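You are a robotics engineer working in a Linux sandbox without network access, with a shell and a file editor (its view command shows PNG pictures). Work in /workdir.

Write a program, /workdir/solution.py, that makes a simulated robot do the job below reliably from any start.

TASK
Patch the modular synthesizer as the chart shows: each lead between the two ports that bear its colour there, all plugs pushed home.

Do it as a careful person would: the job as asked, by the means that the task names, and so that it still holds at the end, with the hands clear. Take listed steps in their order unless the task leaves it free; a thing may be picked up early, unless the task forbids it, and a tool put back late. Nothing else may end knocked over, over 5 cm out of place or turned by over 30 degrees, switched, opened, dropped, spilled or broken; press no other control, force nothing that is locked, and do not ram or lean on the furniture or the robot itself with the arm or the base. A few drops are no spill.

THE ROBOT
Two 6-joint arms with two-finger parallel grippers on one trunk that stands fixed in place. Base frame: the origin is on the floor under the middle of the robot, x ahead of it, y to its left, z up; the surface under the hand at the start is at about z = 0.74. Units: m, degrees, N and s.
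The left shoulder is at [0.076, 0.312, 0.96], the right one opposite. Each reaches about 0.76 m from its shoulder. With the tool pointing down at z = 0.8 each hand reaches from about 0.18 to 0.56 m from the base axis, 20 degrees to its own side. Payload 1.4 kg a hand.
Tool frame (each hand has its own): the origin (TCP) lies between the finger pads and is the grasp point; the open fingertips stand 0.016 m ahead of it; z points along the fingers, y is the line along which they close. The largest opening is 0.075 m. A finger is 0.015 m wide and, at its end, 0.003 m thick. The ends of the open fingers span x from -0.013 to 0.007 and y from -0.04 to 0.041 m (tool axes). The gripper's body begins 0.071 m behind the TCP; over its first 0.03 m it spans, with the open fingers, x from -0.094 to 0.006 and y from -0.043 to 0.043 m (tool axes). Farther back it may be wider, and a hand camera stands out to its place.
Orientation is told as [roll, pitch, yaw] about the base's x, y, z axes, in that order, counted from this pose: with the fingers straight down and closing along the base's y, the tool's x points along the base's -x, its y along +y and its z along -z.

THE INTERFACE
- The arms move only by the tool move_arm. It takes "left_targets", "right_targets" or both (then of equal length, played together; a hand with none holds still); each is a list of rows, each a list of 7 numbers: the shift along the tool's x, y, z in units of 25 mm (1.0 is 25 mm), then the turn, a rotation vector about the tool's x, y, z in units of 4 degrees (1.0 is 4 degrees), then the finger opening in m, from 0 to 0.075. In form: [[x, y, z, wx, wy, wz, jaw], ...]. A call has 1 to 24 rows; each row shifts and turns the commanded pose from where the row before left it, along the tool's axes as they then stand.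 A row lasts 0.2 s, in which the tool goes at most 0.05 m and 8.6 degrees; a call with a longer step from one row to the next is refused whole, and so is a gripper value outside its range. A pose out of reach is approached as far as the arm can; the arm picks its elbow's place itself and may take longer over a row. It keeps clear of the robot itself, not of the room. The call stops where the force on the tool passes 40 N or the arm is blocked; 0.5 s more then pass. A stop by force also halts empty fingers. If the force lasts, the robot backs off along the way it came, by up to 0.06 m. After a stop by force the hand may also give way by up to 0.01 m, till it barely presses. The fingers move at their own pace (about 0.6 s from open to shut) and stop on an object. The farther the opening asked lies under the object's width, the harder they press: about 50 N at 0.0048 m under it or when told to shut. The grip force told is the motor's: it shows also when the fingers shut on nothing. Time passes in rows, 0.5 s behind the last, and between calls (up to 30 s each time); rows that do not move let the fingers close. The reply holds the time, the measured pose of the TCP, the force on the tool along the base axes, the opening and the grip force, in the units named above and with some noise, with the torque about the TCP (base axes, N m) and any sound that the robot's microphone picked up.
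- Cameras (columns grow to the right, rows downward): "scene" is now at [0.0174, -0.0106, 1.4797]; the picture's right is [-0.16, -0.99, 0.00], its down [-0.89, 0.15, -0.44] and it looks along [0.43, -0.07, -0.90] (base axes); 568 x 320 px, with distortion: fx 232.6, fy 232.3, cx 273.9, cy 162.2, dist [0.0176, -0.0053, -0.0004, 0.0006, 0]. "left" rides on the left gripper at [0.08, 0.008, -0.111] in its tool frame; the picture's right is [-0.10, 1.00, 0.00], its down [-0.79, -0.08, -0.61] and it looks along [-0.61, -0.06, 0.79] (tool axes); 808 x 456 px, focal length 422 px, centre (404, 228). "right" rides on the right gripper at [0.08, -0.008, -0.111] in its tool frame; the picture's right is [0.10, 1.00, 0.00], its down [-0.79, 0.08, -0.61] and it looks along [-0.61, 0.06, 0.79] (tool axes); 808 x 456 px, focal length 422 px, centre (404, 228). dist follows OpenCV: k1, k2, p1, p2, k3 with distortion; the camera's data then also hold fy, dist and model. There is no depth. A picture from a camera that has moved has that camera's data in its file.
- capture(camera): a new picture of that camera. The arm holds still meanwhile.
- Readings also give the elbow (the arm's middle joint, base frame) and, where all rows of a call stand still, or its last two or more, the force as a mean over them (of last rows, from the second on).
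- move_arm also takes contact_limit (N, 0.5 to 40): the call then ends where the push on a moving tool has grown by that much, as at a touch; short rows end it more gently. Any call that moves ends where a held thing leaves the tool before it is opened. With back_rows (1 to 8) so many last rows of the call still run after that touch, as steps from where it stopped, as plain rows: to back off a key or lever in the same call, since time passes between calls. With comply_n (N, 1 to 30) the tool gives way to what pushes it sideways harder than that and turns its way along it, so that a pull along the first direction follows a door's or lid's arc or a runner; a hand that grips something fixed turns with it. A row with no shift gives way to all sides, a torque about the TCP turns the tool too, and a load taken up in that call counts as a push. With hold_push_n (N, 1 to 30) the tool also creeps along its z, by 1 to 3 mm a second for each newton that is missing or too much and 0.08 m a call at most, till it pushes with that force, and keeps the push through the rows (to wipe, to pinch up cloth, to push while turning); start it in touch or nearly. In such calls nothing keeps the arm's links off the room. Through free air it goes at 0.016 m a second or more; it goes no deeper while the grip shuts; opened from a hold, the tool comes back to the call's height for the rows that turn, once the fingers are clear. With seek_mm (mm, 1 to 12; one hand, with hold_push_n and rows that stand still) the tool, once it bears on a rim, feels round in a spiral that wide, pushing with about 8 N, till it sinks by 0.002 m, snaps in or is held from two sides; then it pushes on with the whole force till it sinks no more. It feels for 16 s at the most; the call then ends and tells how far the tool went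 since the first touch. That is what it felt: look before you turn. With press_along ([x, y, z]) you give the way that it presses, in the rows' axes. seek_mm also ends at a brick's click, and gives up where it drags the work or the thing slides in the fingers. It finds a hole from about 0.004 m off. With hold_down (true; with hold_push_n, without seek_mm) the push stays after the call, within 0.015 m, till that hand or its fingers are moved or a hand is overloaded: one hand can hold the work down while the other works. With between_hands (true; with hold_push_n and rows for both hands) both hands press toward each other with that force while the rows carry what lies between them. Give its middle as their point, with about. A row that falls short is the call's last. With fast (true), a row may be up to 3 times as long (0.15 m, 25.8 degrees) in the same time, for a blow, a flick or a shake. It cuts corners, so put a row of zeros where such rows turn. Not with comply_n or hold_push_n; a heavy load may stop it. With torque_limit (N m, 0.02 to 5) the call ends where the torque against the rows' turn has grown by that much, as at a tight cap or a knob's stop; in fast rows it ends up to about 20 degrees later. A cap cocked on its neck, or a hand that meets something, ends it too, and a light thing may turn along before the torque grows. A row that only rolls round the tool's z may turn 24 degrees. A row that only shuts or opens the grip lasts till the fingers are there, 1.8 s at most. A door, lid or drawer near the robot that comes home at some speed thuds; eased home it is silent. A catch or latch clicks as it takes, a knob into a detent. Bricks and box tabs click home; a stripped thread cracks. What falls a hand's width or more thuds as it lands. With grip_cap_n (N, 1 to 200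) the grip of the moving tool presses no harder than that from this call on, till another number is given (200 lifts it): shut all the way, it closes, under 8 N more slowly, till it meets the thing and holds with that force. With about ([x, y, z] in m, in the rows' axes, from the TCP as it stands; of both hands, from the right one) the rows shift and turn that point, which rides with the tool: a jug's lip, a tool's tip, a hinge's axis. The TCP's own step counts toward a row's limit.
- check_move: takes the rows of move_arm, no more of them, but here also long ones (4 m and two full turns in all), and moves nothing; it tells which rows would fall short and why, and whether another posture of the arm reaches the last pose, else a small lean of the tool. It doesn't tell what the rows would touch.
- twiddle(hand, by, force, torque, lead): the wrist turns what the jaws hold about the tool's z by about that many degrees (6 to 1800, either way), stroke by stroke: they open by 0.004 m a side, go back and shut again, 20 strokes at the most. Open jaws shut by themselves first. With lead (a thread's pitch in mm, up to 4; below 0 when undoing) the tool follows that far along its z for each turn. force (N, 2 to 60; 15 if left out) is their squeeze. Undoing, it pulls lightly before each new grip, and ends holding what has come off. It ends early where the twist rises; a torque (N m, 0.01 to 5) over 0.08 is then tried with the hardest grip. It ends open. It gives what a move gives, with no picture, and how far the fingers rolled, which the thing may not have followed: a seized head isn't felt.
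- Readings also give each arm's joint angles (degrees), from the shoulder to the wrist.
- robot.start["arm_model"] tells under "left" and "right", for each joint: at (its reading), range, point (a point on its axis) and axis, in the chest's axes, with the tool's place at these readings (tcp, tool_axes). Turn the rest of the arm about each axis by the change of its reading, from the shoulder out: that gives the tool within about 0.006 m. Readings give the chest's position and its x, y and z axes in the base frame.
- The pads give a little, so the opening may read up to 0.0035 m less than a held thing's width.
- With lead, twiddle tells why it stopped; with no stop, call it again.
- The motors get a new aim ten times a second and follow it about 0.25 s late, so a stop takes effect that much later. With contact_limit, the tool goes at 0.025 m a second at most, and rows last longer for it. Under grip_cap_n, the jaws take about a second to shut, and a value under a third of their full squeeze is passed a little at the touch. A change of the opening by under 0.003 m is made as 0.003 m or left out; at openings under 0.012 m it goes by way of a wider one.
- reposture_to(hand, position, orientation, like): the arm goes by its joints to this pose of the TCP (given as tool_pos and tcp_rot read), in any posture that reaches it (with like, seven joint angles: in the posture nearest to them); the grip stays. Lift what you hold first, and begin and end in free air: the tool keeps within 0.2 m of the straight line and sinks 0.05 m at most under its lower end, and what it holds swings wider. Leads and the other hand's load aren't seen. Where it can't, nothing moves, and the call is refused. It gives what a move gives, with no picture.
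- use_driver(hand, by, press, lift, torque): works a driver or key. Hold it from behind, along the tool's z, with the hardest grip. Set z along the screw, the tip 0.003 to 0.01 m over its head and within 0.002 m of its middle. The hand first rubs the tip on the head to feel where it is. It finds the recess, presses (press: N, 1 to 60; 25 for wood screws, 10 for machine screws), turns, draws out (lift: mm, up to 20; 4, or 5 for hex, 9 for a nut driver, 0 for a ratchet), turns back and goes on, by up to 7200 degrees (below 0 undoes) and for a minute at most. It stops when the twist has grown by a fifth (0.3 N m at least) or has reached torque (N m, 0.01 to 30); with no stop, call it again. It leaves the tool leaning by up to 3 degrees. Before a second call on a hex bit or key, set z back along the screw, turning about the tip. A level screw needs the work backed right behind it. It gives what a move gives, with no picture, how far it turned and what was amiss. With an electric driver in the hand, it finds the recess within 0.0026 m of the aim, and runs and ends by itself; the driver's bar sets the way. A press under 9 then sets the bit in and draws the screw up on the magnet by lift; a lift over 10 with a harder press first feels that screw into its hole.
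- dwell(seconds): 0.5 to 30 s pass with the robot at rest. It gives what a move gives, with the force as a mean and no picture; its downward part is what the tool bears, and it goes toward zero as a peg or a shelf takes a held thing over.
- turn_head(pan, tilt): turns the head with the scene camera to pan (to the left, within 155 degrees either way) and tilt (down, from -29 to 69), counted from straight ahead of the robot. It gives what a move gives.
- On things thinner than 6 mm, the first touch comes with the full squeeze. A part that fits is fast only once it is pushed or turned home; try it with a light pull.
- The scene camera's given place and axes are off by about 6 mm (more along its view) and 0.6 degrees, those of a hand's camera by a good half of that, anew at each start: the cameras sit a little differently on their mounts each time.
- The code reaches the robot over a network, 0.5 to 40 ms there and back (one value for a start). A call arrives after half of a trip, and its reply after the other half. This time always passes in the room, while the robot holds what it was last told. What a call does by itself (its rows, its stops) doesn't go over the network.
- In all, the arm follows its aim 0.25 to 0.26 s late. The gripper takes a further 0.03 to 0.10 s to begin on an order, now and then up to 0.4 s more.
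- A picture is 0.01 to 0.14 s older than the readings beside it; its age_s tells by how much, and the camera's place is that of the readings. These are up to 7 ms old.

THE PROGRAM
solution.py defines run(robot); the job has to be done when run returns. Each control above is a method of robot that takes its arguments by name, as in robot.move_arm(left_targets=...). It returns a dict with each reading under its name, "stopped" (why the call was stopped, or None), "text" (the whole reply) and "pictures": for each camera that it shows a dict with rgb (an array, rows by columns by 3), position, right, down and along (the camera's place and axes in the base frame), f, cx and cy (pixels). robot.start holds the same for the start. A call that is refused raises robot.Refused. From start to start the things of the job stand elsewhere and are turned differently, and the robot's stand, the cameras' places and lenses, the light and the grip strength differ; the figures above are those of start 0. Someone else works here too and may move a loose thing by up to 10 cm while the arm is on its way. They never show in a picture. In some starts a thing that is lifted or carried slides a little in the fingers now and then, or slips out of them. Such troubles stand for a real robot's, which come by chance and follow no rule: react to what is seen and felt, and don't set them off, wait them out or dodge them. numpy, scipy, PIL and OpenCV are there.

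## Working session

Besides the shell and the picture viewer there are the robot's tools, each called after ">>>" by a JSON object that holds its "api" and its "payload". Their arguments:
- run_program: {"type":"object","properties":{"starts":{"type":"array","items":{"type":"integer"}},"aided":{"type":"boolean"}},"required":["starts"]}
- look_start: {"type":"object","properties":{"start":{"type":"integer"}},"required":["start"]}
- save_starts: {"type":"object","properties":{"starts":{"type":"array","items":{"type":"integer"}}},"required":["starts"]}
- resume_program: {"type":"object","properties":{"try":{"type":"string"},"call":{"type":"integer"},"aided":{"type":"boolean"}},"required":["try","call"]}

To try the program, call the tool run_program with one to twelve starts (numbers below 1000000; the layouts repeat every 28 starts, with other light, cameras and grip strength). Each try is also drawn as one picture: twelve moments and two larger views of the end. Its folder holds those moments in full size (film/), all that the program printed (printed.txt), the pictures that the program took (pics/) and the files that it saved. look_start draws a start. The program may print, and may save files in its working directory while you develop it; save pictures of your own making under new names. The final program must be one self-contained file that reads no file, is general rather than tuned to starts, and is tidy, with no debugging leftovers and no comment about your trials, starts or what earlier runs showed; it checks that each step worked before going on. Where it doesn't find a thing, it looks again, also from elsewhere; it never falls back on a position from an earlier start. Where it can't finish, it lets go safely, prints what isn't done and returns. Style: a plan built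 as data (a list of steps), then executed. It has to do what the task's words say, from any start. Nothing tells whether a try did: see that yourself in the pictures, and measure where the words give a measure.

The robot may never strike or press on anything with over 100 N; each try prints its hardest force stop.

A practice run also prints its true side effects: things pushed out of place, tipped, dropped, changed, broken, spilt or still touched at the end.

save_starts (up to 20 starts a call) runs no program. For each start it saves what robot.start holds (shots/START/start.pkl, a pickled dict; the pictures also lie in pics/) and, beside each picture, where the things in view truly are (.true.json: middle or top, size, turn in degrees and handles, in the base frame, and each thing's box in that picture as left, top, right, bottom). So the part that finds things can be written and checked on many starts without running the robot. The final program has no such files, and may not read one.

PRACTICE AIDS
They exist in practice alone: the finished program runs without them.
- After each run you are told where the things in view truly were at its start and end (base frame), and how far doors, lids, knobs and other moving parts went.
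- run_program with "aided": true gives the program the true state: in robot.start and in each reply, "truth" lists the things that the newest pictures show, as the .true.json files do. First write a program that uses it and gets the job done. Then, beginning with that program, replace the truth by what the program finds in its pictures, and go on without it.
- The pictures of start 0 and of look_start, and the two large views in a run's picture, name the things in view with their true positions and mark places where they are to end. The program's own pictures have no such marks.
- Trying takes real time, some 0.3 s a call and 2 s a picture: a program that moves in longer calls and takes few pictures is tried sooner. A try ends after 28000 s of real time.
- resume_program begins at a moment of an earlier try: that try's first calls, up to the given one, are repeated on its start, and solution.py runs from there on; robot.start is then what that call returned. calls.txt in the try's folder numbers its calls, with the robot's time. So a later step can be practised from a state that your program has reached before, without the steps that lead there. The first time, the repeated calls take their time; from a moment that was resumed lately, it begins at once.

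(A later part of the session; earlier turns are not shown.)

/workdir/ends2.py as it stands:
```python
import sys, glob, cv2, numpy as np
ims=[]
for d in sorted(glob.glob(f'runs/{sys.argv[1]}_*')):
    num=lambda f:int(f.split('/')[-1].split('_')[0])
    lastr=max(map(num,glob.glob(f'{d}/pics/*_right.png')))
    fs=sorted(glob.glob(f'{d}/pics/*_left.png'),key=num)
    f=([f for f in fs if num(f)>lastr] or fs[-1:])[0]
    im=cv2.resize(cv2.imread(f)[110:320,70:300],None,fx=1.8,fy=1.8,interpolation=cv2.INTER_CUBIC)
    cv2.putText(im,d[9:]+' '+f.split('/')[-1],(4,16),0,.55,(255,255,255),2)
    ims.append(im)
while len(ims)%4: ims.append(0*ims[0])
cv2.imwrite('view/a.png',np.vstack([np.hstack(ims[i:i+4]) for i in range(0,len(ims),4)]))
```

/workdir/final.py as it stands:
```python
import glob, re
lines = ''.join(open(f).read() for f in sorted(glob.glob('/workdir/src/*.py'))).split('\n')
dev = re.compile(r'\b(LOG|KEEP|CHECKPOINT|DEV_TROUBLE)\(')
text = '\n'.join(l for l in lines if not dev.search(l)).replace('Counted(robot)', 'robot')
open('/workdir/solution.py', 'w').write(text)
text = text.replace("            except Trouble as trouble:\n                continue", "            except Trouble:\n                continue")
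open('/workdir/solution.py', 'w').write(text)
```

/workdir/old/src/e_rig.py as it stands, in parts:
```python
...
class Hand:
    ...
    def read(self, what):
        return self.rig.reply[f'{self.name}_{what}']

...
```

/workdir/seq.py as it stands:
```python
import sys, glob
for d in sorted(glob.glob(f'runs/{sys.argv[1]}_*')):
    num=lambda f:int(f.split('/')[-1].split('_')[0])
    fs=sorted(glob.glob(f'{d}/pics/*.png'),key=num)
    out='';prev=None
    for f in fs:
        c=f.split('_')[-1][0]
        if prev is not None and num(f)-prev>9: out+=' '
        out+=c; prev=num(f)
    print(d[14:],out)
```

```bash
cd /workdir && python3 final.py && cmp solution.py clean_082.py && diff clean_079.py solution.py; awk 'length>120' solution.py | wc -l; ls runs | grep -E "start(686003|707018|728023|749024|770026|791000|819009|847014|875016|903017|931021|959022)$"
```

```text
879c879,880
<         look = sheet.draw(view, colours, inverse(view.pose) @ pose)[0]
---
>         look, seen = sheet.draw(view, colours, inverse(view.pose) @ pose)
>         look[~seen] = look.mean((0, 1))
1292,1293c1293
<         if self.setbacks:
<             rig.call('turn_head', pan=(0, 20, -20)[self.setbacks % 3], tilt=60)
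---
>         rig.call('turn_head', pan=(0, 20, -20)[self.setbacks % 3], tilt=55)
1322a1323
>         """Reads the leads off a hand's picture. One that shows only a part of the chart aims the next."""
1324c1325
<         if self.setbacks > 1:
---
>         if self.setbacks == 3:
1333,1334c1334,1336
<         leads = read_dots(view, chart) if score > 0.5 else None
<         if not leads:
---
>         if score > 0.45:
>             self.leads, rig.chart = read_dots(view, chart) or {}, stood_on_table(chart, view.pose[:3, 3])
>         if not self.leads:
1336d1337
<         self.leads, rig.chart = leads, stood_on_table(chart, view.pose[:3, 3])
0
```

>>> {"api": "run_program", "payload": {"starts": [686003,707018,728023,749024,770026,791000,819009,847014,875016,903017,931021,959022]}}

```text
start 686003: the program ran to its end; ended at 725 s after 564 calls; force stops 0; side effects: none; picture: runs/082_start686003/film.png
truly, at the start (base frame, m): red patch lead middle [0.393, 0.347, 0.751]; red plug middle [0.358, 0.255, 0.754], turned 21.0 degrees; red plug middle [0.395, 0.249, 0.754], turned 79.0 degrees; orange patch lead middle [0.465, 0.334, 0.751]; orange plug middle [0.429, 0.242, 0.754], turned 28.0 degrees; orange plug middle [0.466, 0.236, 0.754], turned 151.0 degrees; yellow patch lead middle [0.401, -0.407, 0.751]; yellow plug middle [0.382, -0.311, 0.754], turned 92.0 degrees; yellow plug middle [0.42, -0.311, 0.754], turned 143.0 degrees; green patch lead middle [0.471, -0.407, 0.751]; green plug middle [0.452, -0.31, 0.754], turned 164.0 degrees; green plug middle [0.49, -0.31, 0.754], turned 21.0 degrees; blue patch lead middle [0.323, 0.36, 0.751]; blue plug middle [0.287, 0.268, 0.754], turned 27.0 degrees; blue plug middle [0.324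, 0.262, 0.754], turned 39.0 degrees; purple patch lead middle [0.261, -0.407, 0.751]
truly, at the end (base frame, m): red patch lead middle [0.426, 0.055, 0.819]; red plug middle [0.371, 0.081, 0.799], turned 133.0 degrees; red plug middle [0.406, 0.019, 0.799], turned 94.0 degrees; orange patch lead middle [0.438, 0.026, 0.822]; orange plug middle [0.369, -0.01, 0.799], turned 113.0 degrees; orange plug middle [0.407, 0.08, 0.799], turned 142.0 degrees; yellow patch lead middle [0.426, -0.03, 0.823]; yellow plug middle [0.404, -0.042, 0.799], turned 38.0 degrees; yellow plug middle [0.37, 0.02, 0.799], turned 84.0 degrees; green patch lead middle [0.41, -0.041, 0.826]; green plug middle [0.402, -0.103, 0.799], turned 28.0 degrees; green plug middle [0.371, 0.05, 0.799], turned 83.0 degrees; blue patch lead middle [0.436, -0.103, 0.824]; blue plug middle [0.365, -0.133, 0.799], turned 113.0 degrees; blue plug middle [0.403, -0.072, 0.799], turned 143.0 degrees; purple patch lead middle [0.434, -0.097, 0.836]

start 707018: the program ran to its end; ended at 753 s after 590 calls; force stops 0; side effects: none; picture: runs/082_start707018/film.png
truly, at the start (base frame, m): red patch lead middle [0.371, 0.319, 0.751]; red plug middle [0.345, 0.224, 0.754], turned 27.0 degrees; red plug middle [0.382, 0.221, 0.754], turned 85.0 degrees; orange patch lead middle [0.443, 0.313, 0.751]; orange plug middle [0.416, 0.218, 0.754], turned 34.0 degrees; orange plug middle [0.454, 0.215, 0.754], turned 157.0 degrees; yellow patch lead middle [0.403, -0.438, 0.751]; yellow plug middle [0.386, -0.341, 0.754], turned 90.0 degrees; yellow plug middle [0.424, -0.342, 0.754], turned 142.0 degrees; green patch lead middle [0.473, -0.44, 0.751]; green plug middle [0.456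, -0.343, 0.754], turned 163.0 degrees; green plug middle [0.494, -0.344, 0.754], turned 20.0 degrees; blue patch lead middle [0.3, 0.325, 0.751]; blue plug middle [0.273, 0.23, 0.754], turned 33.0 degrees; blue plug middle [0.311, 0.227, 0.754], turned 45.0 degrees; purple patch lead middle [0.263, -0.435, 0.751]
truly, at the end (base frame, m): red patch lead middle [0.436, 0.059, 0.818]; red plug middle [0.387, 0.092, 0.799], turned 136.0 degrees; red plug middle [0.412, 0.026, 0.799], turned 96.0 degrees; orange patch lead middle [0.43, 0.035, 0.816]; orange plug middle [0.422, 0.086, 0.799], turned 140.0 degrees; orange plug middle [0.372, 0.002, 0.799], turned 94.0 degrees; yellow patch lead middle [0.432, -0.018, 0.824]; yellow plug middle [0.402, -0.034, 0.799], turned 32.0 degrees; yellow plug middle [0.377, 0.032, 0.799], turned 85.0 degrees; green patch lead middle [0.409, -0.034, 0.826]; green plug middle [0.392, -0.094, 0.799], turned 29.0 degrees; green plug middle [0.382, 0.062, 0.799], turned 83.0 degrees; blue patch lead middle [0.425, -0.104, 0.823]; blue plug middle [0.352, -0.118, 0.799], turned 131.0 degrees; blue plug middle [0.397, -0.064, 0.799], turned 129.0 degrees; purple patch lead middle [0.425, -0.089, 0.833]

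start 728023: the program ran to its end; ended at 731 s after 570 calls; force stops 0; side effects: none; picture: runs/082_start728023/film.png
truly, at the start (base frame, m): red patch lead middle [0.369, 0.322, 0.751]; red plug middle [0.344, 0.227, 0.754], turned 28.0 degrees; red plug middle [0.382, 0.225, 0.754], turned 86.0 degrees; orange patch lead middle [0.442, 0.318, 0.751]; orange plug middle [0.416, 0.222, 0.754], turned 34.0 degrees; orange plug middle [0.454, 0.22, 0.754], turned 158.0 degrees; yellow patch lead middle [0.401, -0.413, 0.751]; yellow plug middle [0.38, -0.317, 0.754], turned 93.0 degrees; yellow plug middle [0.418, -0.317, 0.754], turned 144.0 degrees; green patch lead middle [0.471, -0.413, 0.751]; green plug middle [0.45, -0.316, 0.754], turned 165.0 degrees; green plug middle [0.488, -0.315, 0.754], turned 22.0 degrees; blue patch lead middle [0.298, 0.327, 0.751]; blue plug middle [0.272, 0.232, 0.754], turned 34.0 degrees; blue plug middle [0.31, 0.23, 0.754], turned 46.0 degrees; purple patch lead middle [0.261, -0.416, 0.751]
truly, at the end (base frame, m): red patch lead middle [0.41, 0.07, 0.816]; red plug middle [0.354, 0.093, 0.799], turned 134.0 degrees; red plug middle [0.391, 0.033, 0.799], turned 96.0 degrees; orange patch lead middle [0.423, 0.042, 0.819]; orange plug middle [0.39, 0.094, 0.799], turned 133.0 degrees; orange plug middle [0.356, 0.002, 0.799], turned 98.0 degrees; yellow patch lead middle [0.414, -0.016, 0.823]; yellow plug middle [0.393, -0.028, 0.799], turned 33.0 degrees; yellow plug middle [0.355, 0.032, 0.799], turned 84.0 degrees; green patch lead middle [0.4, -0.028, 0.825]; green plug middle [0.395, -0.089, 0.799], turned 27.0 degrees; green plug middle [0.355, 0.063, 0.799], turned 84.0 degrees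; blue patch lead middle [0.428, -0.091, 0.823]; blue plug middle [0.359, -0.12, 0.799], turned 113.0 degrees; blue plug middle [0.394, -0.058, 0.799], turned 127.0 degrees; purple patch lead middle [0.422, -0.085, 0.832]

start 749024: the program ran to its end; ended at 766 s after 602 calls; force stops 0; side effects: none; picture: runs/082_start749024/film.png
truly, at the start (base frame, m): red patch lead middle [0.336, 0.326, 0.751]; red plug middle [0.346, 0.229, 0.754], turned 49.0 degrees; red plug middle [0.382, 0.24, 0.754], turned 107.0 degrees; orange patch lead middle [0.405, 0.348, 0.751]; orange plug middle [0.415, 0.25, 0.754], turned 55.0 degrees; orange plug middle [0.451, 0.261, 0.754], turned 178.0 degrees; yellow patch lead middle [0.403, -0.414, 0.751]; yellow plug middle [0.391, -0.316, 0.754], turned 88.0 degrees; yellow plug middle [0.429, -0.319, 0.754], turned 139.0 degrees; green patch lead middle [0.473, -0.419, 0.751]; green plug middle [0.461, -0.321, 0.754], turned 160.0 degrees; green plug middle [0.499, -0.324, 0.754], turned 17.0 degrees; blue patch lead middle [0.267, 0.306, 0.751]; blue plug middle [0.277, 0.207, 0.754], turned 55.0 degrees; blue plug middle [0.314, 0.219, 0.754], turned 67.0 degrees; purple patch lead middle [0.263, -0.404, 0.751]
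truly, at the end (base frame, m): red patch lead middle [0.431, 0.064, 0.818]; red plug middle [0.379, 0.094, 0.799], turned 130.0 degrees; red plug middle [0.41, 0.03, 0.799], turned 95.0 degrees; orange patch lead middle [0.439, 0.037, 0.818]; orange plug middle [0.415, 0.091, 0.799], turned 144.0 degrees; orange plug middle [0.372, 0.002, 0.799], turned 96.0 degrees; yellow patch lead middle [0.426, -0.017, 0.822]; yellow plug middle [0.405, -0.031, 0.799], turned 35.0 degrees; yellow plug middle [0.374, 0.033, 0.799], turned 87.0 degrees; green patch lead middle [0.42, -0.027, 0.839]; green plug middle [0.4, -0.092, 0.799], turned 35.0 degrees; green plug middle [0.377, 0.063, 0.799], turned 84.0 degrees; blue patch lead middle [0.433, -0.099, 0.824]; blue plug middle [0.361, -0.119, 0.799], turned 113.0 degrees; blue plug middle [0.402, -0.061, 0.799], turned 135.0 degrees; purple patch lead middle [0.43, -0.084, 0.849]

start 770026: the program ran to its end; ended at 736 s after 561 calls; force stops 0; side effects: none; picture: runs/082_start770026/film.png
truly, at the start (base frame, m): red patch lead middle [0.365, 0.304, 0.751]; red plug middle [0.346, 0.208, 0.754], turned 31.0 degrees; red plug middle [0.384, 0.208, 0.754], turned 90.0 degrees; orange patch lead middle [0.437, 0.305, 0.751]; orange plug middle [0.418, 0.208, 0.754], turned 38.0 degrees; orange plug middle [0.456, 0.208, 0.754], turned 161.0 degrees; yellow patch lead middle [0.407, -0.418, 0.751]; yellow plug middle [0.383, -0.322, 0.754], turned 95.0 degrees; yellow plug middle [0.421, -0.32, 0.754], turned 147.0 degrees; green patch lead middle [0.477, -0.414, 0.751]; green plug middle [0.453, -0.318, 0.754], turned 168.0 degrees; green plug middle [0.491, -0.316, 0.754], turned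 24.0 degrees; blue patch lead middle [0.293, 0.305, 0.751]; blue plug middle [0.274, 0.208, 0.754], turned 38.0 degrees; blue plug middle [0.312, 0.208, 0.754], turned 50.0 degrees; purple patch lead middle [0.267, -0.426, 0.751]
truly, at the end (base frame, m): red patch lead middle [0.421, 0.066, 0.818]; red plug middle [0.367, 0.095, 0.799], turned 153.0 degrees; red plug middle [0.4, 0.032, 0.799], turned 95.0 degrees; orange patch lead middle [0.429, 0.04, 0.818]; orange plug middle [0.403, 0.093, 0.799], turned 152.0 degrees; orange plug middle [0.362, 0.003, 0.799], turned 96.0 degrees; yellow patch lead middle [0.418, -0.018, 0.823]; yellow plug middle [0.396, -0.029, 0.799], turned 27.0 degrees; yellow plug middle [0.364, 0.034, 0.799], turned 86.0 degrees; green patch lead middle [0.403, -0.029, 0.825]; green plug middle [0.393, -0.09, 0.799], turned 46.0 degrees; green plug middle [0.366, 0.064, 0.799], turned 87.0 degrees; blue patch lead middle [0.427, -0.097, 0.822]; blue plug middle [0.355, -0.118, 0.799], turned 124.0 degrees; blue plug middle [0.394, -0.06, 0.799], turned 131.0 degrees; purple patch lead middle [0.425, -0.084, 0.838]

start 791000: the program ran to its end; ended at 712 s after 555 calls; force stops 0; side effects: none; picture: runs/082_start791000/film.png
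truly, at the start (base frame, m): red patch lead middle [0.325, 0.353, 0.751]; red plug middle [0.306, 0.256, 0.754], turned 31.0 degrees; red plug middle [0.344, 0.256, 0.754], turned 89.0 degrees; orange patch lead middle [0.398, 0.353, 0.751]; orange plug middle [0.378, 0.256, 0.754], turned 38.0 degrees; orange plug middle [0.416, 0.256, 0.754], turned 161.0 degrees; yellow patch lead middle [0.36, -0.352, 0.751]; yellow plug middle [0.34, -0.256, 0.754], turned 92.0 degrees; yellow plug middle [0.378, -0.256, 0.754], turned 144.0 degrees; green patch lead middle [0.43, -0.352, 0.751]; green plug middle [0.41, -0.255, 0.754], turned 165.0 degrees; green plug middle [0.448, -0.255, 0.754], turned 21.0 degrees; blue patch lead middle [0.254, 0.353, 0.751]; blue plug middle [0.234, 0.256, 0.754], turned 37.0 degrees; blue plug middle [0.272, 0.256, 0.754], turned 50.0 degrees; purple patch lead middle [0.22, -0.353, 0.751]
truly, at the end (base frame, m): red patch lead middle [0.401, 0.123, 0.823]; red plug middle [0.366, 0.075, 0.799], turned 114.0 degrees; red plug middle [0.336, 0.139, 0.799], turned 135.0 degrees; orange patch lead middle [0.383, 0.084, 0.815]; orange plug middle [0.372, 0.136, 0.799], turned 150.0 degrees; orange plug middle [0.328, 0.048, 0.799], turned 96.0 degrees; yellow patch lead middle [0.397, 0.048, 0.825]; yellow plug middle [0.331, 0.078, 0.799], turned 47.0 degrees; yellow plug middle [0.361, 0.014, 0.799], turned 35.0 degrees; green patch lead middle [0.378, 0.018, 0.836]; green plug middle [0.355, -0.047, 0.799], turned 47.0 degrees; green plug middle [0.334, 0.109, 0.799], turned 85.0 degrees; blue patch lead middle [0.388, -0.057, 0.823]; blue plug middle [0.316, -0.074, 0.799], turned 113.0 degrees; blue plug middle [0.358, -0.016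, 0.799], turned 135.0 degrees; purple patch lead middle [0.387, -0.042, 0.841]

start 819009: the program ran to its end; ended at 740 s after 583 calls; force stops 0; side effects: none; picture: runs/082_start819009/film.png
truly, at the start (base frame, m): red patch lead middle [0.373, 0.334, 0.751]; red plug middle [0.346, 0.24, 0.754], turned 27.0 degrees; red plug middle [0.384, 0.236, 0.754], turned 85.0 degrees; orange patch lead middle [0.445, 0.328, 0.751]; orange plug middle [0.418, 0.234, 0.754], turned 34.0 degrees; orange plug middle [0.456, 0.23, 0.754], turned 157.0 degrees; yellow patch lead middle [0.414, -0.415, 0.751]; yellow plug middle [0.389, -0.319, 0.754], turned 95.0 degrees; yellow plug middle [0.427, -0.317, 0.754], turned 147.0 degrees; green patch lead middle [0.484, -0.411, 0.751]; green plug middle [0.459, -0.315, 0.754], turned 168.0 degrees; green plug middle [0.497, -0.313, 0.754], turned 24.0 degrees; blue patch lead middle [0.302, 0.34, 0.751]; blue plug middle [0.275, 0.246, 0.754], turned 33.0 degrees; blue plug middle [0.312, 0.242, 0.754], turned 45.0 degrees; purple patch lead middle [0.274, -0.423, 0.751]
truly, at the end (base frame, m): red patch lead middle [0.415, 0.067, 0.818]; red plug middle [0.358, 0.087, 0.799], turned 128.0 degrees; red plug middle [0.399, 0.029, 0.799], turned 98.0 degrees; orange patch lead middle [0.431, 0.039, 0.818]; orange plug middle [0.393, 0.09, 0.799], turned 149.0 degrees; orange plug middle [0.366, -0.004, 0.799], turned 88.0 degrees; yellow patch lead middle [0.425, -0.019, 0.823]; yellow plug middle [0.404, -0.032, 0.799], turned 33.0 degrees; yellow plug middle [0.363, 0.026, 0.799], turned 86.0 degrees; green patch lead middle [0.411, -0.033, 0.825]; green plug middle [0.41, -0.092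, 0.799], turned 33.0 degrees; green plug middle [0.36, 0.056, 0.799], turned 87.0 degrees; blue patch lead middle [0.445, -0.095, 0.825]; blue plug middle [0.377, -0.126, 0.799], turned 114.0 degrees; blue plug middle [0.407, -0.062, 0.799], turned 129.0 degrees; purple patch lead middle [0.441, -0.087, 0.835]

start 847014: the program ran to its end; ended at 737 s after 576 calls; force stops 0; side effects: none; picture: runs/082_start847014/film.png
truly, at the start (base frame, m): red patch lead middle [0.334, 0.328, 0.751]; red plug middle [0.35, 0.231, 0.754], turned 51.0 degrees; red plug middle [0.386, 0.244, 0.754], turned 110.0 degrees; orange patch lead middle [0.402, 0.353, 0.751]; orange plug middle [0.418, 0.256, 0.754], turned 58.0 degrees; orange plug middle [0.453, 0.269, 0.754], turned -179.0 degrees; yellow patch lead middle [0.405, -0.416, 0.751]; yellow plug middle [0.379, -0.321, 0.754], turned 96.0 degrees; yellow plug middle [0.417, -0.319, 0.754], turned 148.0 degrees; green patch lead middle [0.475, -0.411, 0.751]; green plug middle [0.449, -0.316, 0.754], turned 169.0 degrees; green plug middle [0.487, -0.313, 0.754], turned 25.0 degrees; blue patch lead middle [0.267, 0.304, 0.751]; blue plug middle [0.282, 0.207, 0.754], turned 58.0 degrees; blue plug middle [0.318, 0.22, 0.754], turned 70.0 degrees; purple patch lead middle [0.266, -0.427, 0.751]
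truly, at the end (base frame, m): red patch lead middle [0.421, 0.049, 0.816]; red plug middle [0.366, 0.075, 0.799], turned 136.0 degrees; red plug middle [0.403, 0.015, 0.799], turned 114.0 degrees; orange patch lead middle [0.435, 0.024, 0.815]; orange plug middle [0.402, 0.076, 0.799], turned 135.0 degrees; orange plug middle [0.367, -0.016, 0.799], turned 97.0 degrees; yellow patch lead middle [0.425, -0.033, 0.823]; yellow plug middle [0.404, -0.046, 0.799], turned 44.0 degrees; yellow plug middle [0.367, 0.014, 0.799], turned 85.0 degrees; green patch lead middle [0.411, -0.046, 0.826]; green plug middle [0.405, -0.107, 0.799], turned 35.0 degrees; green plug middle [0.367, 0.045, 0.799], turned 85.0 degrees; blue patch lead middle [0.438, -0.117, 0.824]; blue plug middle [0.369, -0.138, 0.799], turned 112.0 degrees; blue plug middle [0.404, -0.077, 0.799], turned 146.0 degrees; purple patch lead middle [0.434, -0.099, 0.839]

start 875016: the program ran to its end; ended at 747 s after 580 calls; force stops 0; side effects: none; picture: runs/082_start875016/film.png
truly, at the start (base frame, m): red patch lead middle [0.377, 0.273, 0.751]; red plug middle [0.352, 0.178, 0.754], turned 27.0 degrees; red plug middle [0.39, 0.175, 0.754], turned 85.0 degrees; orange patch lead middle [0.45, 0.268, 0.751]; orange plug middle [0.424, 0.173, 0.754], turned 34.0 degrees; orange plug middle [0.462, 0.17, 0.754], turned 157.0 degrees; yellow patch lead middle [0.374, -0.494, 0.751]; yellow plug middle [0.363, -0.396, 0.754], turned 87.0 degrees; yellow plug middle [0.401, -0.399, 0.754], turned 139.0 degrees; green patch lead middle [0.444, -0.5, 0.751]; green plug middle [0.433, -0.402, 0.754], turned 160.0 degrees; green plug middle [0.471, -0.405, 0.754],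 turned 16.0 degrees; blue patch lead middle [0.306, 0.278, 0.751]; blue plug middle [0.28, 0.183, 0.754], turned 34.0 degrees; blue plug middle [0.318, 0.18, 0.754], turned 46.0 degrees; purple patch lead middle [0.235, -0.482, 0.751]
truly, at the end (base frame, m): red patch lead middle [0.405, -0.002, 0.819]; red plug middle [0.349, 0.027, 0.799], turned 133.0 degrees; red plug middle [0.383, -0.035, 0.799], turned 96.0 degrees; orange patch lead middle [0.397, -0.024, 0.813]; orange plug middle [0.385, 0.026, 0.799], turned 154.0 degrees; orange plug middle [0.346, -0.065, 0.799], turned 96.0 degrees; yellow patch lead middle [0.404, -0.086, 0.823]; yellow plug middle [0.381, -0.096, 0.799], turned 28.0 degrees; yellow plug middle [0.347, -0.034, 0.799], turned 86.0 degrees; green patch lead middle [0.386, -0.096, 0.826]; green plug middle [0.38, -0.157, 0.799], turned 29.0 degrees; green plug middle [0.348, -0.004, 0.799], turned 86.0 degrees; blue patch lead middle [0.412, -0.152, 0.823]; blue plug middle [0.343, -0.187, 0.799], turned 114.0 degrees; blue plug middle [0.381, -0.127, 0.799], turned 155.0 degrees; purple patch lead middle [0.407, -0.151, 0.848]

start 903017: the program ran to its end; ended at 798 s after 610 calls; force stops 0; side effects: none; picture: runs/082_start903017/film.png
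truly, at the start (base frame, m): red patch lead middle [0.315, 0.355, 0.751]; red plug middle [0.296, 0.258, 0.754], turned 31.0 degrees; red plug middle [0.334, 0.258, 0.754], turned 90.0 degrees; orange patch lead middle [0.387, 0.355, 0.751]; orange plug middle [0.368, 0.258, 0.754], turned 38.0 degrees; orange plug middle [0.406, 0.258, 0.754], turned 161.0 degrees; yellow patch lead middle [0.333, -0.365, 0.751]; yellow plug middle [0.322, -0.268, 0.754], turned 87.0 degrees; yellow plug middle [0.36, -0.271, 0.754], turned 139.0 degrees; green patch lead middle [0.403, -0.371, 0.751]; green plug middle [0.392, -0.273, 0.754], turned 160.0 degrees; green plug middle [0.43, -0.276, 0.754], turned 17.0 degrees; blue patch lead middle [0.243, 0.355, 0.751]; blue plug middle [0.224, 0.258, 0.754], turned 38.0 degrees; blue plug middle [0.262, 0.258, 0.754], turned 50.0 degrees; purple patch lead middle [0.194, -0.355, 0.751]
truly, at the end (base frame, m): red patch lead middle [0.345, 0.126, 0.829]; red plug middle [0.318, 0.074, 0.799], turned 118.0 degrees; red plug middle [0.275, 0.131, 0.799], turned 128.0 degrees; orange patch lead middle [0.352, 0.089, 0.814]; orange plug middle [0.311, 0.135, 0.799], turned 144.0 degrees; orange plug middle [0.285, 0.04, 0.799], turned 81.0 degrees; yellow patch lead middle [0.355, 0.044, 0.824]; yellow plug middle [0.282, 0.07, 0.799], turned 50.0 degrees; yellow plug middle [0.324, 0.014, 0.799], turned 51.0 degrees; green patch lead middle [0.324, 0.04, 0.855]; green plug middle [0.331, -0.047, 0.799], turned 34.0 degrees; green plug middle [0.278, 0.101, 0.799], turned 99.0 degrees; blue patch lead middle [0.367, -0.051, 0.827]; blue plug middle [0.298, -0.081, 0.799], turned 103.0 degrees; blue plug middle [0.328, -0.017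, 0.799], turned 147.0 degrees; purple patch lead middle [0.361, -0.046, 0.842]

start 931021: the program ran to its end; ended at 753 s after 585 calls; force stops 0; side effects: none; picture: runs/082_start931021/film.png
truly, at the start (base frame, m): red patch lead middle [0.38, 0.246, 0.751]; red plug middle [0.357, 0.151, 0.754], turned 29.0 degrees; red plug middle [0.395, 0.149, 0.754], turned 87.0 degrees; orange patch lead middle [0.452, 0.244, 0.751]; orange plug middle [0.429, 0.148, 0.754], turned 36.0 degrees; orange plug middle [0.467, 0.146, 0.754], turned 159.0 degrees; yellow patch lead middle [0.406, -0.466, 0.751]; yellow plug middle [0.385, -0.37, 0.754], turned 93.0 degrees; yellow plug middle [0.423, -0.37, 0.754], turned 145.0 degrees; green patch lead middle [0.476, -0.465, 0.751]; green plug middle [0.455, -0.369, 0.754], turned 166.0 degrees; green plug middle [0.493, -0.368, 0.754], turned 22.0 degrees; blue patch lead middle [0.308, 0.25, 0.751]; blue plug middle [0.285, 0.154, 0.754], turned 35.0 degrees; blue plug middle [0.323, 0.152, 0.754], turned 47.0 degrees; purple patch lead middle [0.266, -0.47, 0.751]
truly, at the end (base frame, m): red patch lead middle [0.407, 0.0, 0.817]; red plug middle [0.35, 0.027, 0.799], turned 156.0 degrees; red plug middle [0.386, -0.034, 0.799], turned 95.0 degrees; orange patch lead middle [0.419, -0.027, 0.818]; orange plug middle [0.387, 0.027, 0.799], turned 146.0 degrees; orange plug middle [0.35, -0.064, 0.799], turned 95.0 degrees; yellow patch lead middle [0.405, -0.085, 0.823]; yellow plug middle [0.385, -0.095, 0.799], turned 49.0 degrees; yellow plug middle [0.35, -0.034, 0.799], turned 86.0 degrees; green patch lead middle [0.407, -0.086, 0.822]; green plug middle [0.385, -0.156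, 0.799], turned 33.0 degrees; green plug middle [0.35, -0.004, 0.799], turned 89.0 degrees; blue patch lead middle [0.419, -0.16, 0.828]; blue plug middle [0.348, -0.187, 0.799], turned 114.0 degrees; blue plug middle [0.385, -0.126, 0.799], turned 151.0 degrees; purple patch lead middle [0.414, -0.155, 0.84]

start 959022: the program ran to its end; ended at 731 s after 574 calls; force stops 0; side effects: none; picture: runs/082_start959022/film.png
truly, at the start (base frame, m): red patch lead middle [0.363, 0.323, 0.751]; red plug middle [0.358, 0.225, 0.754], turned 40.0 degrees; red plug middle [0.396, 0.23, 0.754], turned 98.0 degrees; orange patch lead middle [0.435, 0.334, 0.751]; orange plug middle [0.43, 0.235, 0.754], turned 47.0 degrees; orange plug middle [0.467, 0.24, 0.754], turned 170.0 degrees; yellow patch lead middle [0.408, -0.451, 0.751]; yellow plug middle [0.39, -0.355, 0.754], turned 92.0 degrees; yellow plug middle [0.428, -0.355, 0.754], turned 143.0 degrees; green patch lead middle [0.478, -0.452, 0.751]; green plug middle [0.46, -0.355, 0.754], turned 164.0 degrees; green plug middle [0.498, -0.355, 0.754], turned 21.0 degrees; blue patch lead middle [0.292, 0.313, 0.751]; blue plug middle [0.287, 0.215, 0.754], turned 46.0 degrees; blue plug middle [0.325, 0.22, 0.754], turned 58.0 degrees; purple patch lead middle [0.268, -0.451, 0.751]
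truly, at the end (base frame, m): red patch lead middle [0.379, 0.072, 0.819]; red plug middle [0.324, 0.095, 0.799], turned 130.0 degrees; red plug middle [0.362, 0.035, 0.799], turned 97.0 degrees; orange patch lead middle [0.376, 0.047, 0.815]; orange plug middle [0.36, 0.096, 0.799], turned 148.0 degrees; orange plug middle [0.327, 0.004, 0.799], turned 100.0 degrees; yellow patch lead middle [0.386, -0.013, 0.823]; yellow plug middle [0.364, -0.026, 0.799], turned 47.0 degrees; yellow plug middle [0.326, 0.034, 0.799], turned 88.0 degrees; green patch lead middle [0.372, -0.025, 0.825]; green plug middle [0.367, -0.086, 0.799], turned 48.0 degrees; green plug middle [0.325, 0.064, 0.799], turned 92.0 degrees; blue patch lead middle [0.402, -0.091, 0.822]; blue plug middle [0.332, -0.119, 0.799], turned 116.0 degrees; blue plug middle [0.366, -0.056, 0.799], turned 137.0 degrees; purple patch lead middle [0.399, -0.083, 0.837]
```

```bash
cd /workdir; cat runs/082_*/printed.txt | wc -c; python3 seq.py 082; sed -i 's/\[110:320,70:300\],None,fx=1.8,fy=1.8/[60:310,80:420],None,fx=1.5,fy=1.5/; s/%4/%3/; s/i:i+4\]) for i in range(0,len(ims),4)/i:i+3]) for i in range(0,len(ims),3)/' ends2.py; python3 ends2.py 080; cp view/a.png view/b.png; python3 ends2.py 082; cmp solution.py runs/082_start959022/solution.py && echo same
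```

```text
0
686003 slrsrrrrrlllllrlll rrrrlr lrlr lr lll rrrrlr lrlr lr lrrr llllllr lrlr lr rrr lllllr lrlr lr lll rrrrlr lrlr lr rrr lllllr lrlr lr rrr llllllr lrlr lr l
707018 slrsrrrrrlllllrlll rrrrrlr lrlr lr lll rrrrlr lrlr lr lrrr llllllr lrlr lr rrr lllllllrlrlr lr lll rrrrlrlrlr lr rrr llllllr lrlr lr rrr lllllr lrlr lr ll
728023 slrsrrrrrlllllrlll rrrrlr lrlr lr lll rrrrlr lrlr lr lrrr llllllr lrlr lr rrr llllllr lrlr lr lll rrrrrlr lrlr lr rrr lllllr lrlr lr rrr lllllr lrlr lr l
749024 slrsrrrrrlllllrlll rrrrrlr lrlr lr lll rrrrlr lrlr lr lrrr lllllr lrlr lr rrr lllllr lrlr lr lll rrrrlr lrlr lr rrr llllllllr lrlr lr rrr llllllr lrlr lr l
770026 slrsrrrrrlllllrlll rrrrlr lrlr lr lll rrrrlr lrlr lr lrrr lllllr lrlr lr rrr lllllr lrlr lr lll rrrrlr lrlr lr rrr lllllr lrlr lr rrrlllllr lrlr lr l
791000 slrsrrrrrlllllrlll rrrrlr lrlr lr lll rrrrlr lrlr lr lrrr lllllr lrlr lr rrr lllllr lrlr lr lll rrrrrrlr lrlr lr rrr llllllr lrlr lr rrr llllllr lrlr lr l
819009 slrsrrrrrlllllrlll rrrrlr lrlr lr lll rrrrlr lrlr lr lrrr llllllr lrlr lr rrr llllllr lrlr lr lll rrrrlr lrlr lr rrr lllllr lrlr lr rrr lllllr lrlr lr l
847014 slrsrrrrrlllllrlll rrrrlr lrlr lr lll rrrrlr lrlr lr lrrr llllllr lrlr lr rrrlllllr lrlr lr lll rrrrlr lrlr lr rrr lllllr lrlr lr rrr lllllr lrlr lr l
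875016 slrsrrrrrlllllrlll rrrrlr lrlr lr lll rrrrlr lrlr lr lrrr lllllr lrlr lr rrr lllllr lrlr lr lll rrrrlr lrlr lr rrr lllllr lrlr lr rrr lllllr lrlr lr l
903017 slrsrrrrrlllllrlll rrrrrlr lrlr lr lll rrrrrlr lrlr lr lrrr llllllr lrlr lr rrr llllllr lrlr lr lll rrrrlr lrlr lr rrr lllllrlrlr lr rrr llllllllr lr lrlr lr l
931021 slrsrrrrrlllllrlll rrrrlr lrlr lr lll rrrrrlr lrlr lr lrrr lllllr lrlr lr rrr lllllr lrlr lr lll rrrrrrlr lrlr lr rrr lllllllr lrlr lr rrr lllllrlrlr lr l
959022 slrsrrrrrlllllrlll rrrrlr lrlr lr lll rrrrlr lrlr lr lrrr lllllr lrlr lr rrr llllllr lrlr lr lll rrrrlr lrlr lr rrr lllllr lrlr lr rrr llllllrlrlr lr l
same
```

View /workdir/view/a.png

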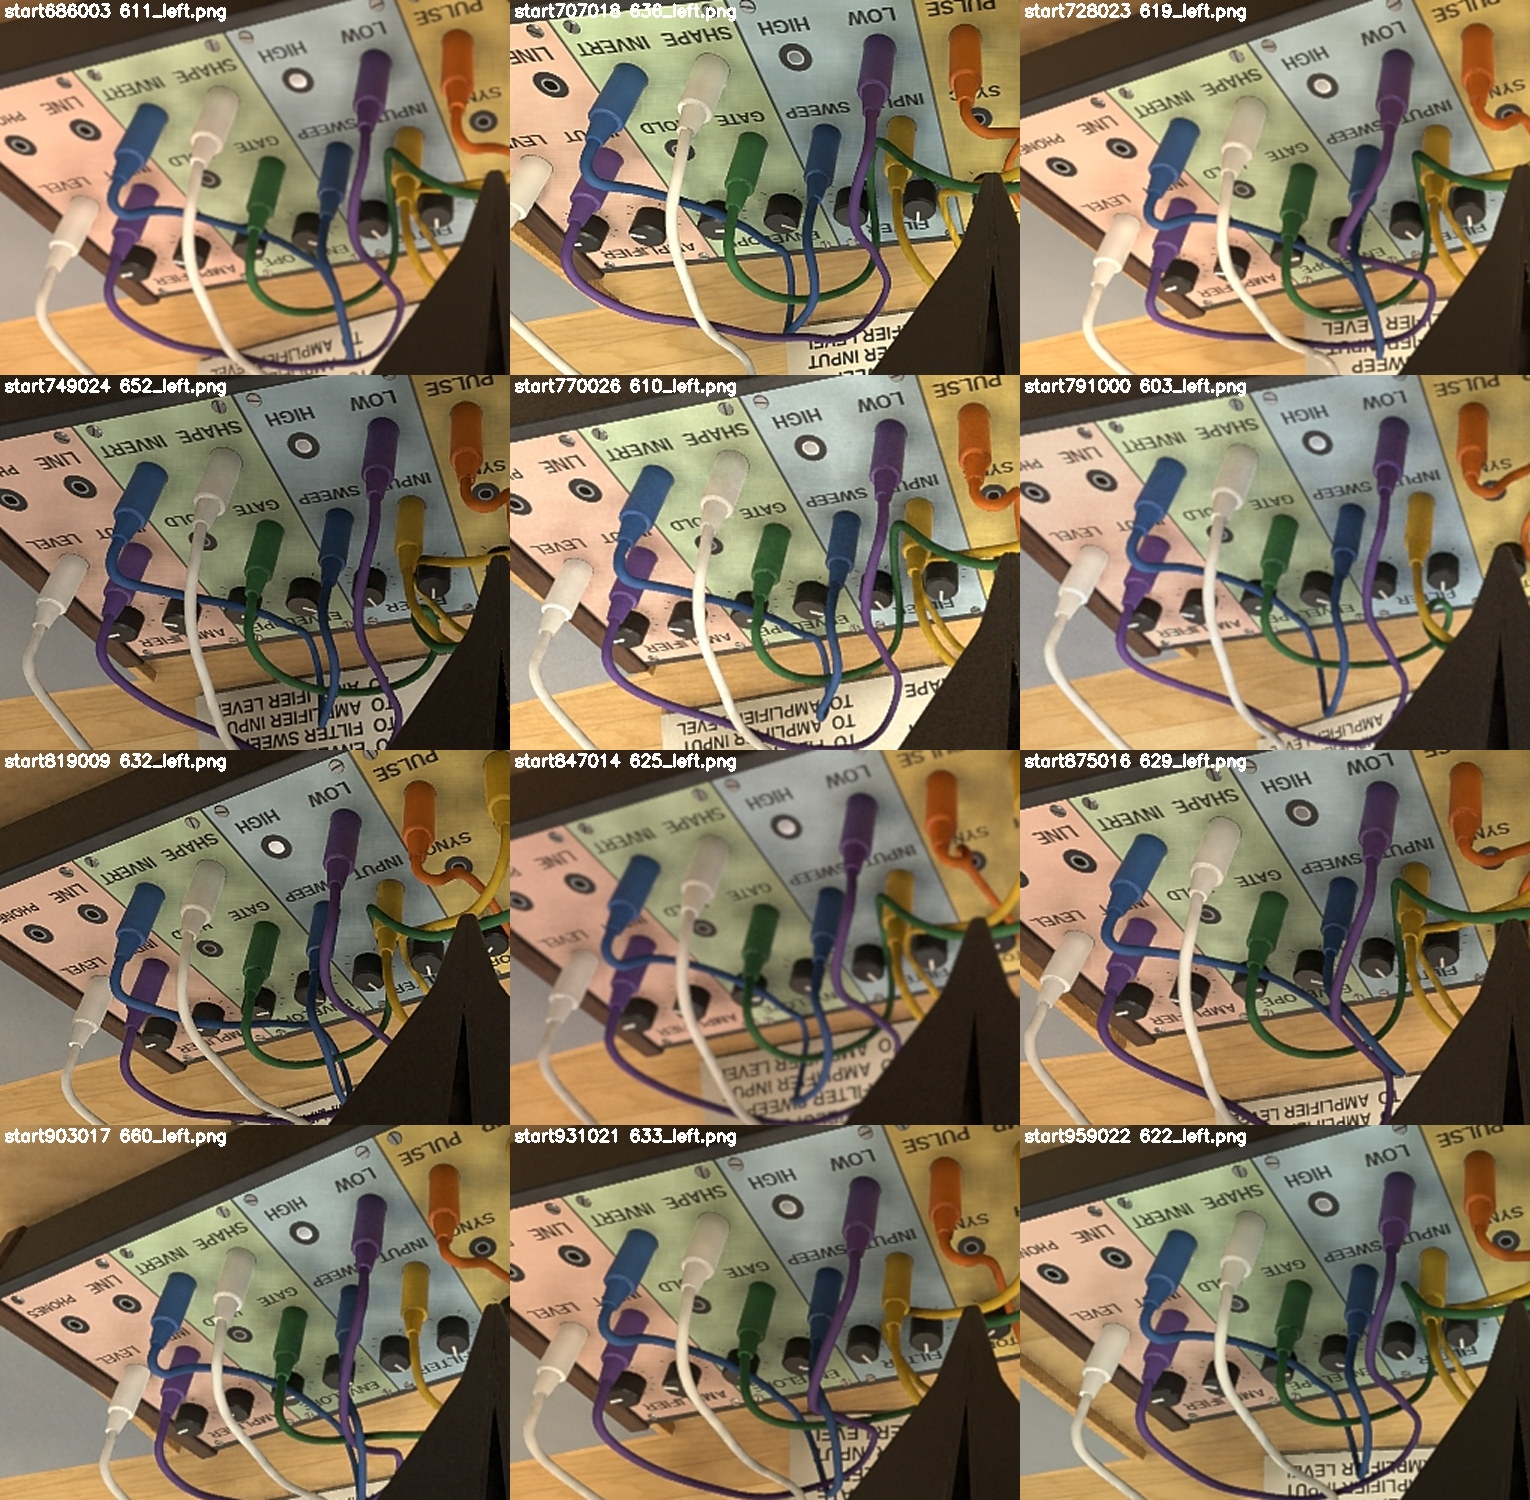

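View /workdir/view/b.png

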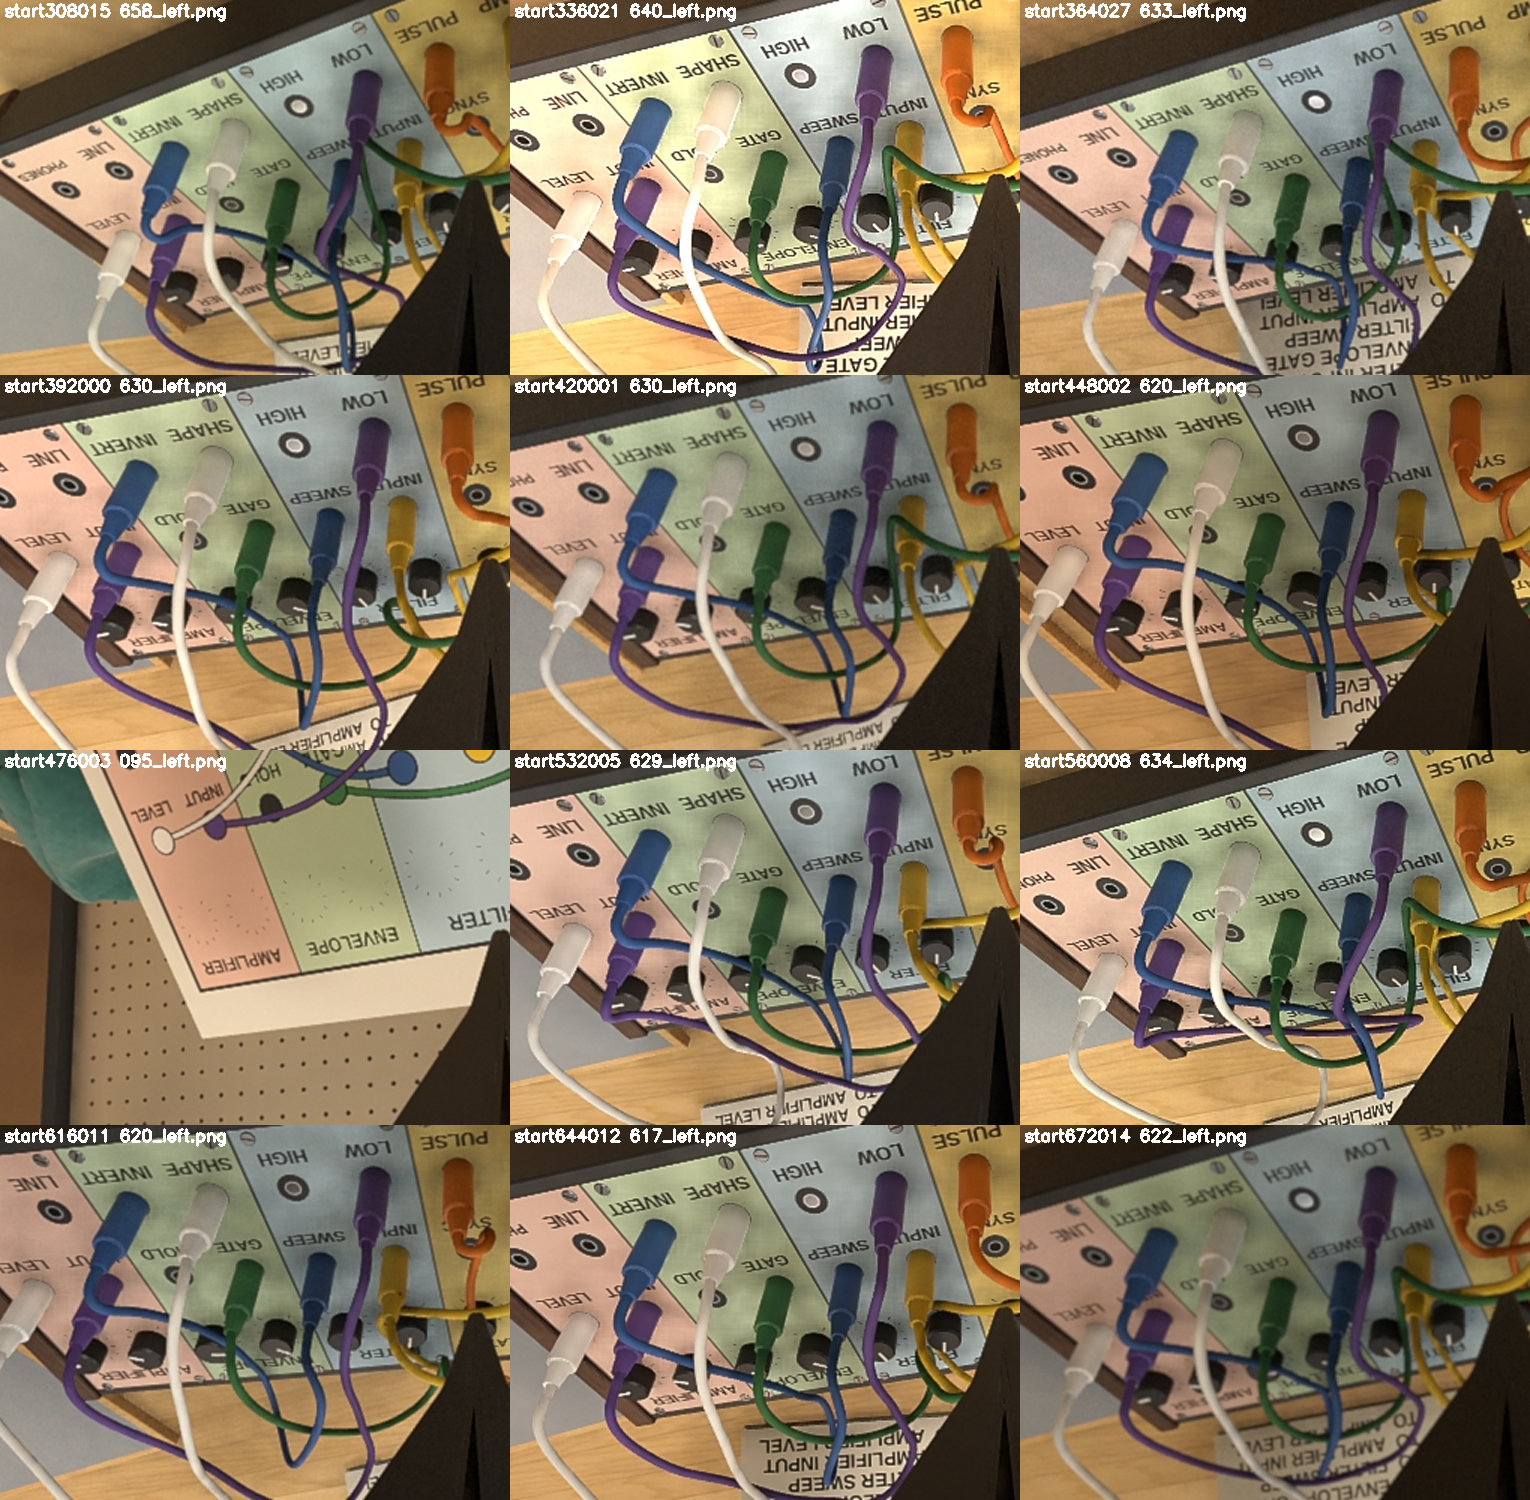

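```bash
cd /workdir && python3 seq.py 080; grep -nE "LOG|KEEP|CHECKPOINT|open\(|pickle|truth|start [0-9]" solution.py; python3 -c "import ast;ast.parse(open('solution.py').read())" && cmp solution.py runs/082_start686003/solution.py && echo final-ok
```

```text
308015 slrsrrrrrlllllrlll rrrrrrrlr lrlr lr lll rrrrlr lrlr lr lrrr lllllr lr lrlr lr rrr lllllr lrlr lr lll rrrrlr lr lrlr lr rrr lllllr lrlrlr lr rrr llllllr lrlrlr lr l
336021 slrsrrrrrlllllrlll rrrrlr lrlr lr lll rrrrlr lrlr lr lrrr llllllr lrlr lr rrr llllllr lrlr lr lll rrrrlr lrlr lr rrr lllllr lrlr lr rrr lllllr lrlr lr lr l
364027 slrsrrrrrlllllrlll rrrrlr lrlr lr lll rrrrlr lrlr lr lrrr llllllr lrlr lr rrr lllllr lrlr lr lll rrrrrrlr lrlr lr rrr lllllr lrlr lr rrr lllllr lrlr lr l
392000 slrsrrrrrlllllrlll rrrrlr lrlr lr lll rrrrrlr lrlr lr lrrr llllllr lrlr lr rrr lllllllr lrlr lr lll rrrrrlr lrlr lr rrr lllllrlrlr lr rrr lllllrlrlr lr l
420001 slrsrrrrrlllllrlll rrrrlr lrlr lr lll rrrrlr lrlr lr lrrr llllllr lrlr lr rrr lllllr lrlr lr lll rrrrlr lrlr lr rrr lllllr lrlr lr rrr lllllllr lrlr lr l
448002 slrsrrrrrlllllrlll rrrrlr lrlr lr lll rrrrlr lrlr lr lrrr lllllr lrlr lr rrr lllllr lrlr lr lll rrrrlr lrlr lr rrr lllllrlrlr lr rrr llllllr lrlrlr l
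476003 slrsrrrrrlllllrlsrslsrsl
532005 slrsrrrrrlllllrlll rrrrlr lrlr lr lll rrrrlr lrlr lr lrrr llllllr lrlr lr rrr lllllr lrlr lr lll rrrrlr lrlr lr rrr llllllr lrlr lr rrr lllllr lrlr lr l
560008 slrsrrrrrlllllrlll rrrrlr lrlr lr lll rrrrlr lrlr lr lrrr llllllr lrlr lr rrr lllllr lrlr lr lll rrrrlr lrlr lr rrr lllllr lrlr lr rrr lllllr lrlr lr l
616011 slrsrrrrrlllllrlll rrrrlr lrlr lr lll rrrrlr lrlr lr lrrr lllllr lrlr lr rrr lllllr lrlr lr lll rrrrlr lrlr lr rrr lllllr lrlr lr rrr llllllr lrlr lr l
644012 slrsrrrrrlllllrlll rrrrlr lrlr lr lll rrrrlr lrlr lr lrrr lllllr lrlrlr rrr lllllr lrlr lr lll rrrrlr lrlr lr rrr lllllr lrlr lr rrr lllllr lrlr lr ll
672014 slrsrrrrrlllllrlll rrrrlr lrlr lr lll rrrrlr lrlr lr lrrr lllllr lrlr lr rrr lllllr lrlr lr lll rrrrlrlrlr lr rrr lllllr lrlr lr rrr llllllr lrlr lr l
final-ok
```

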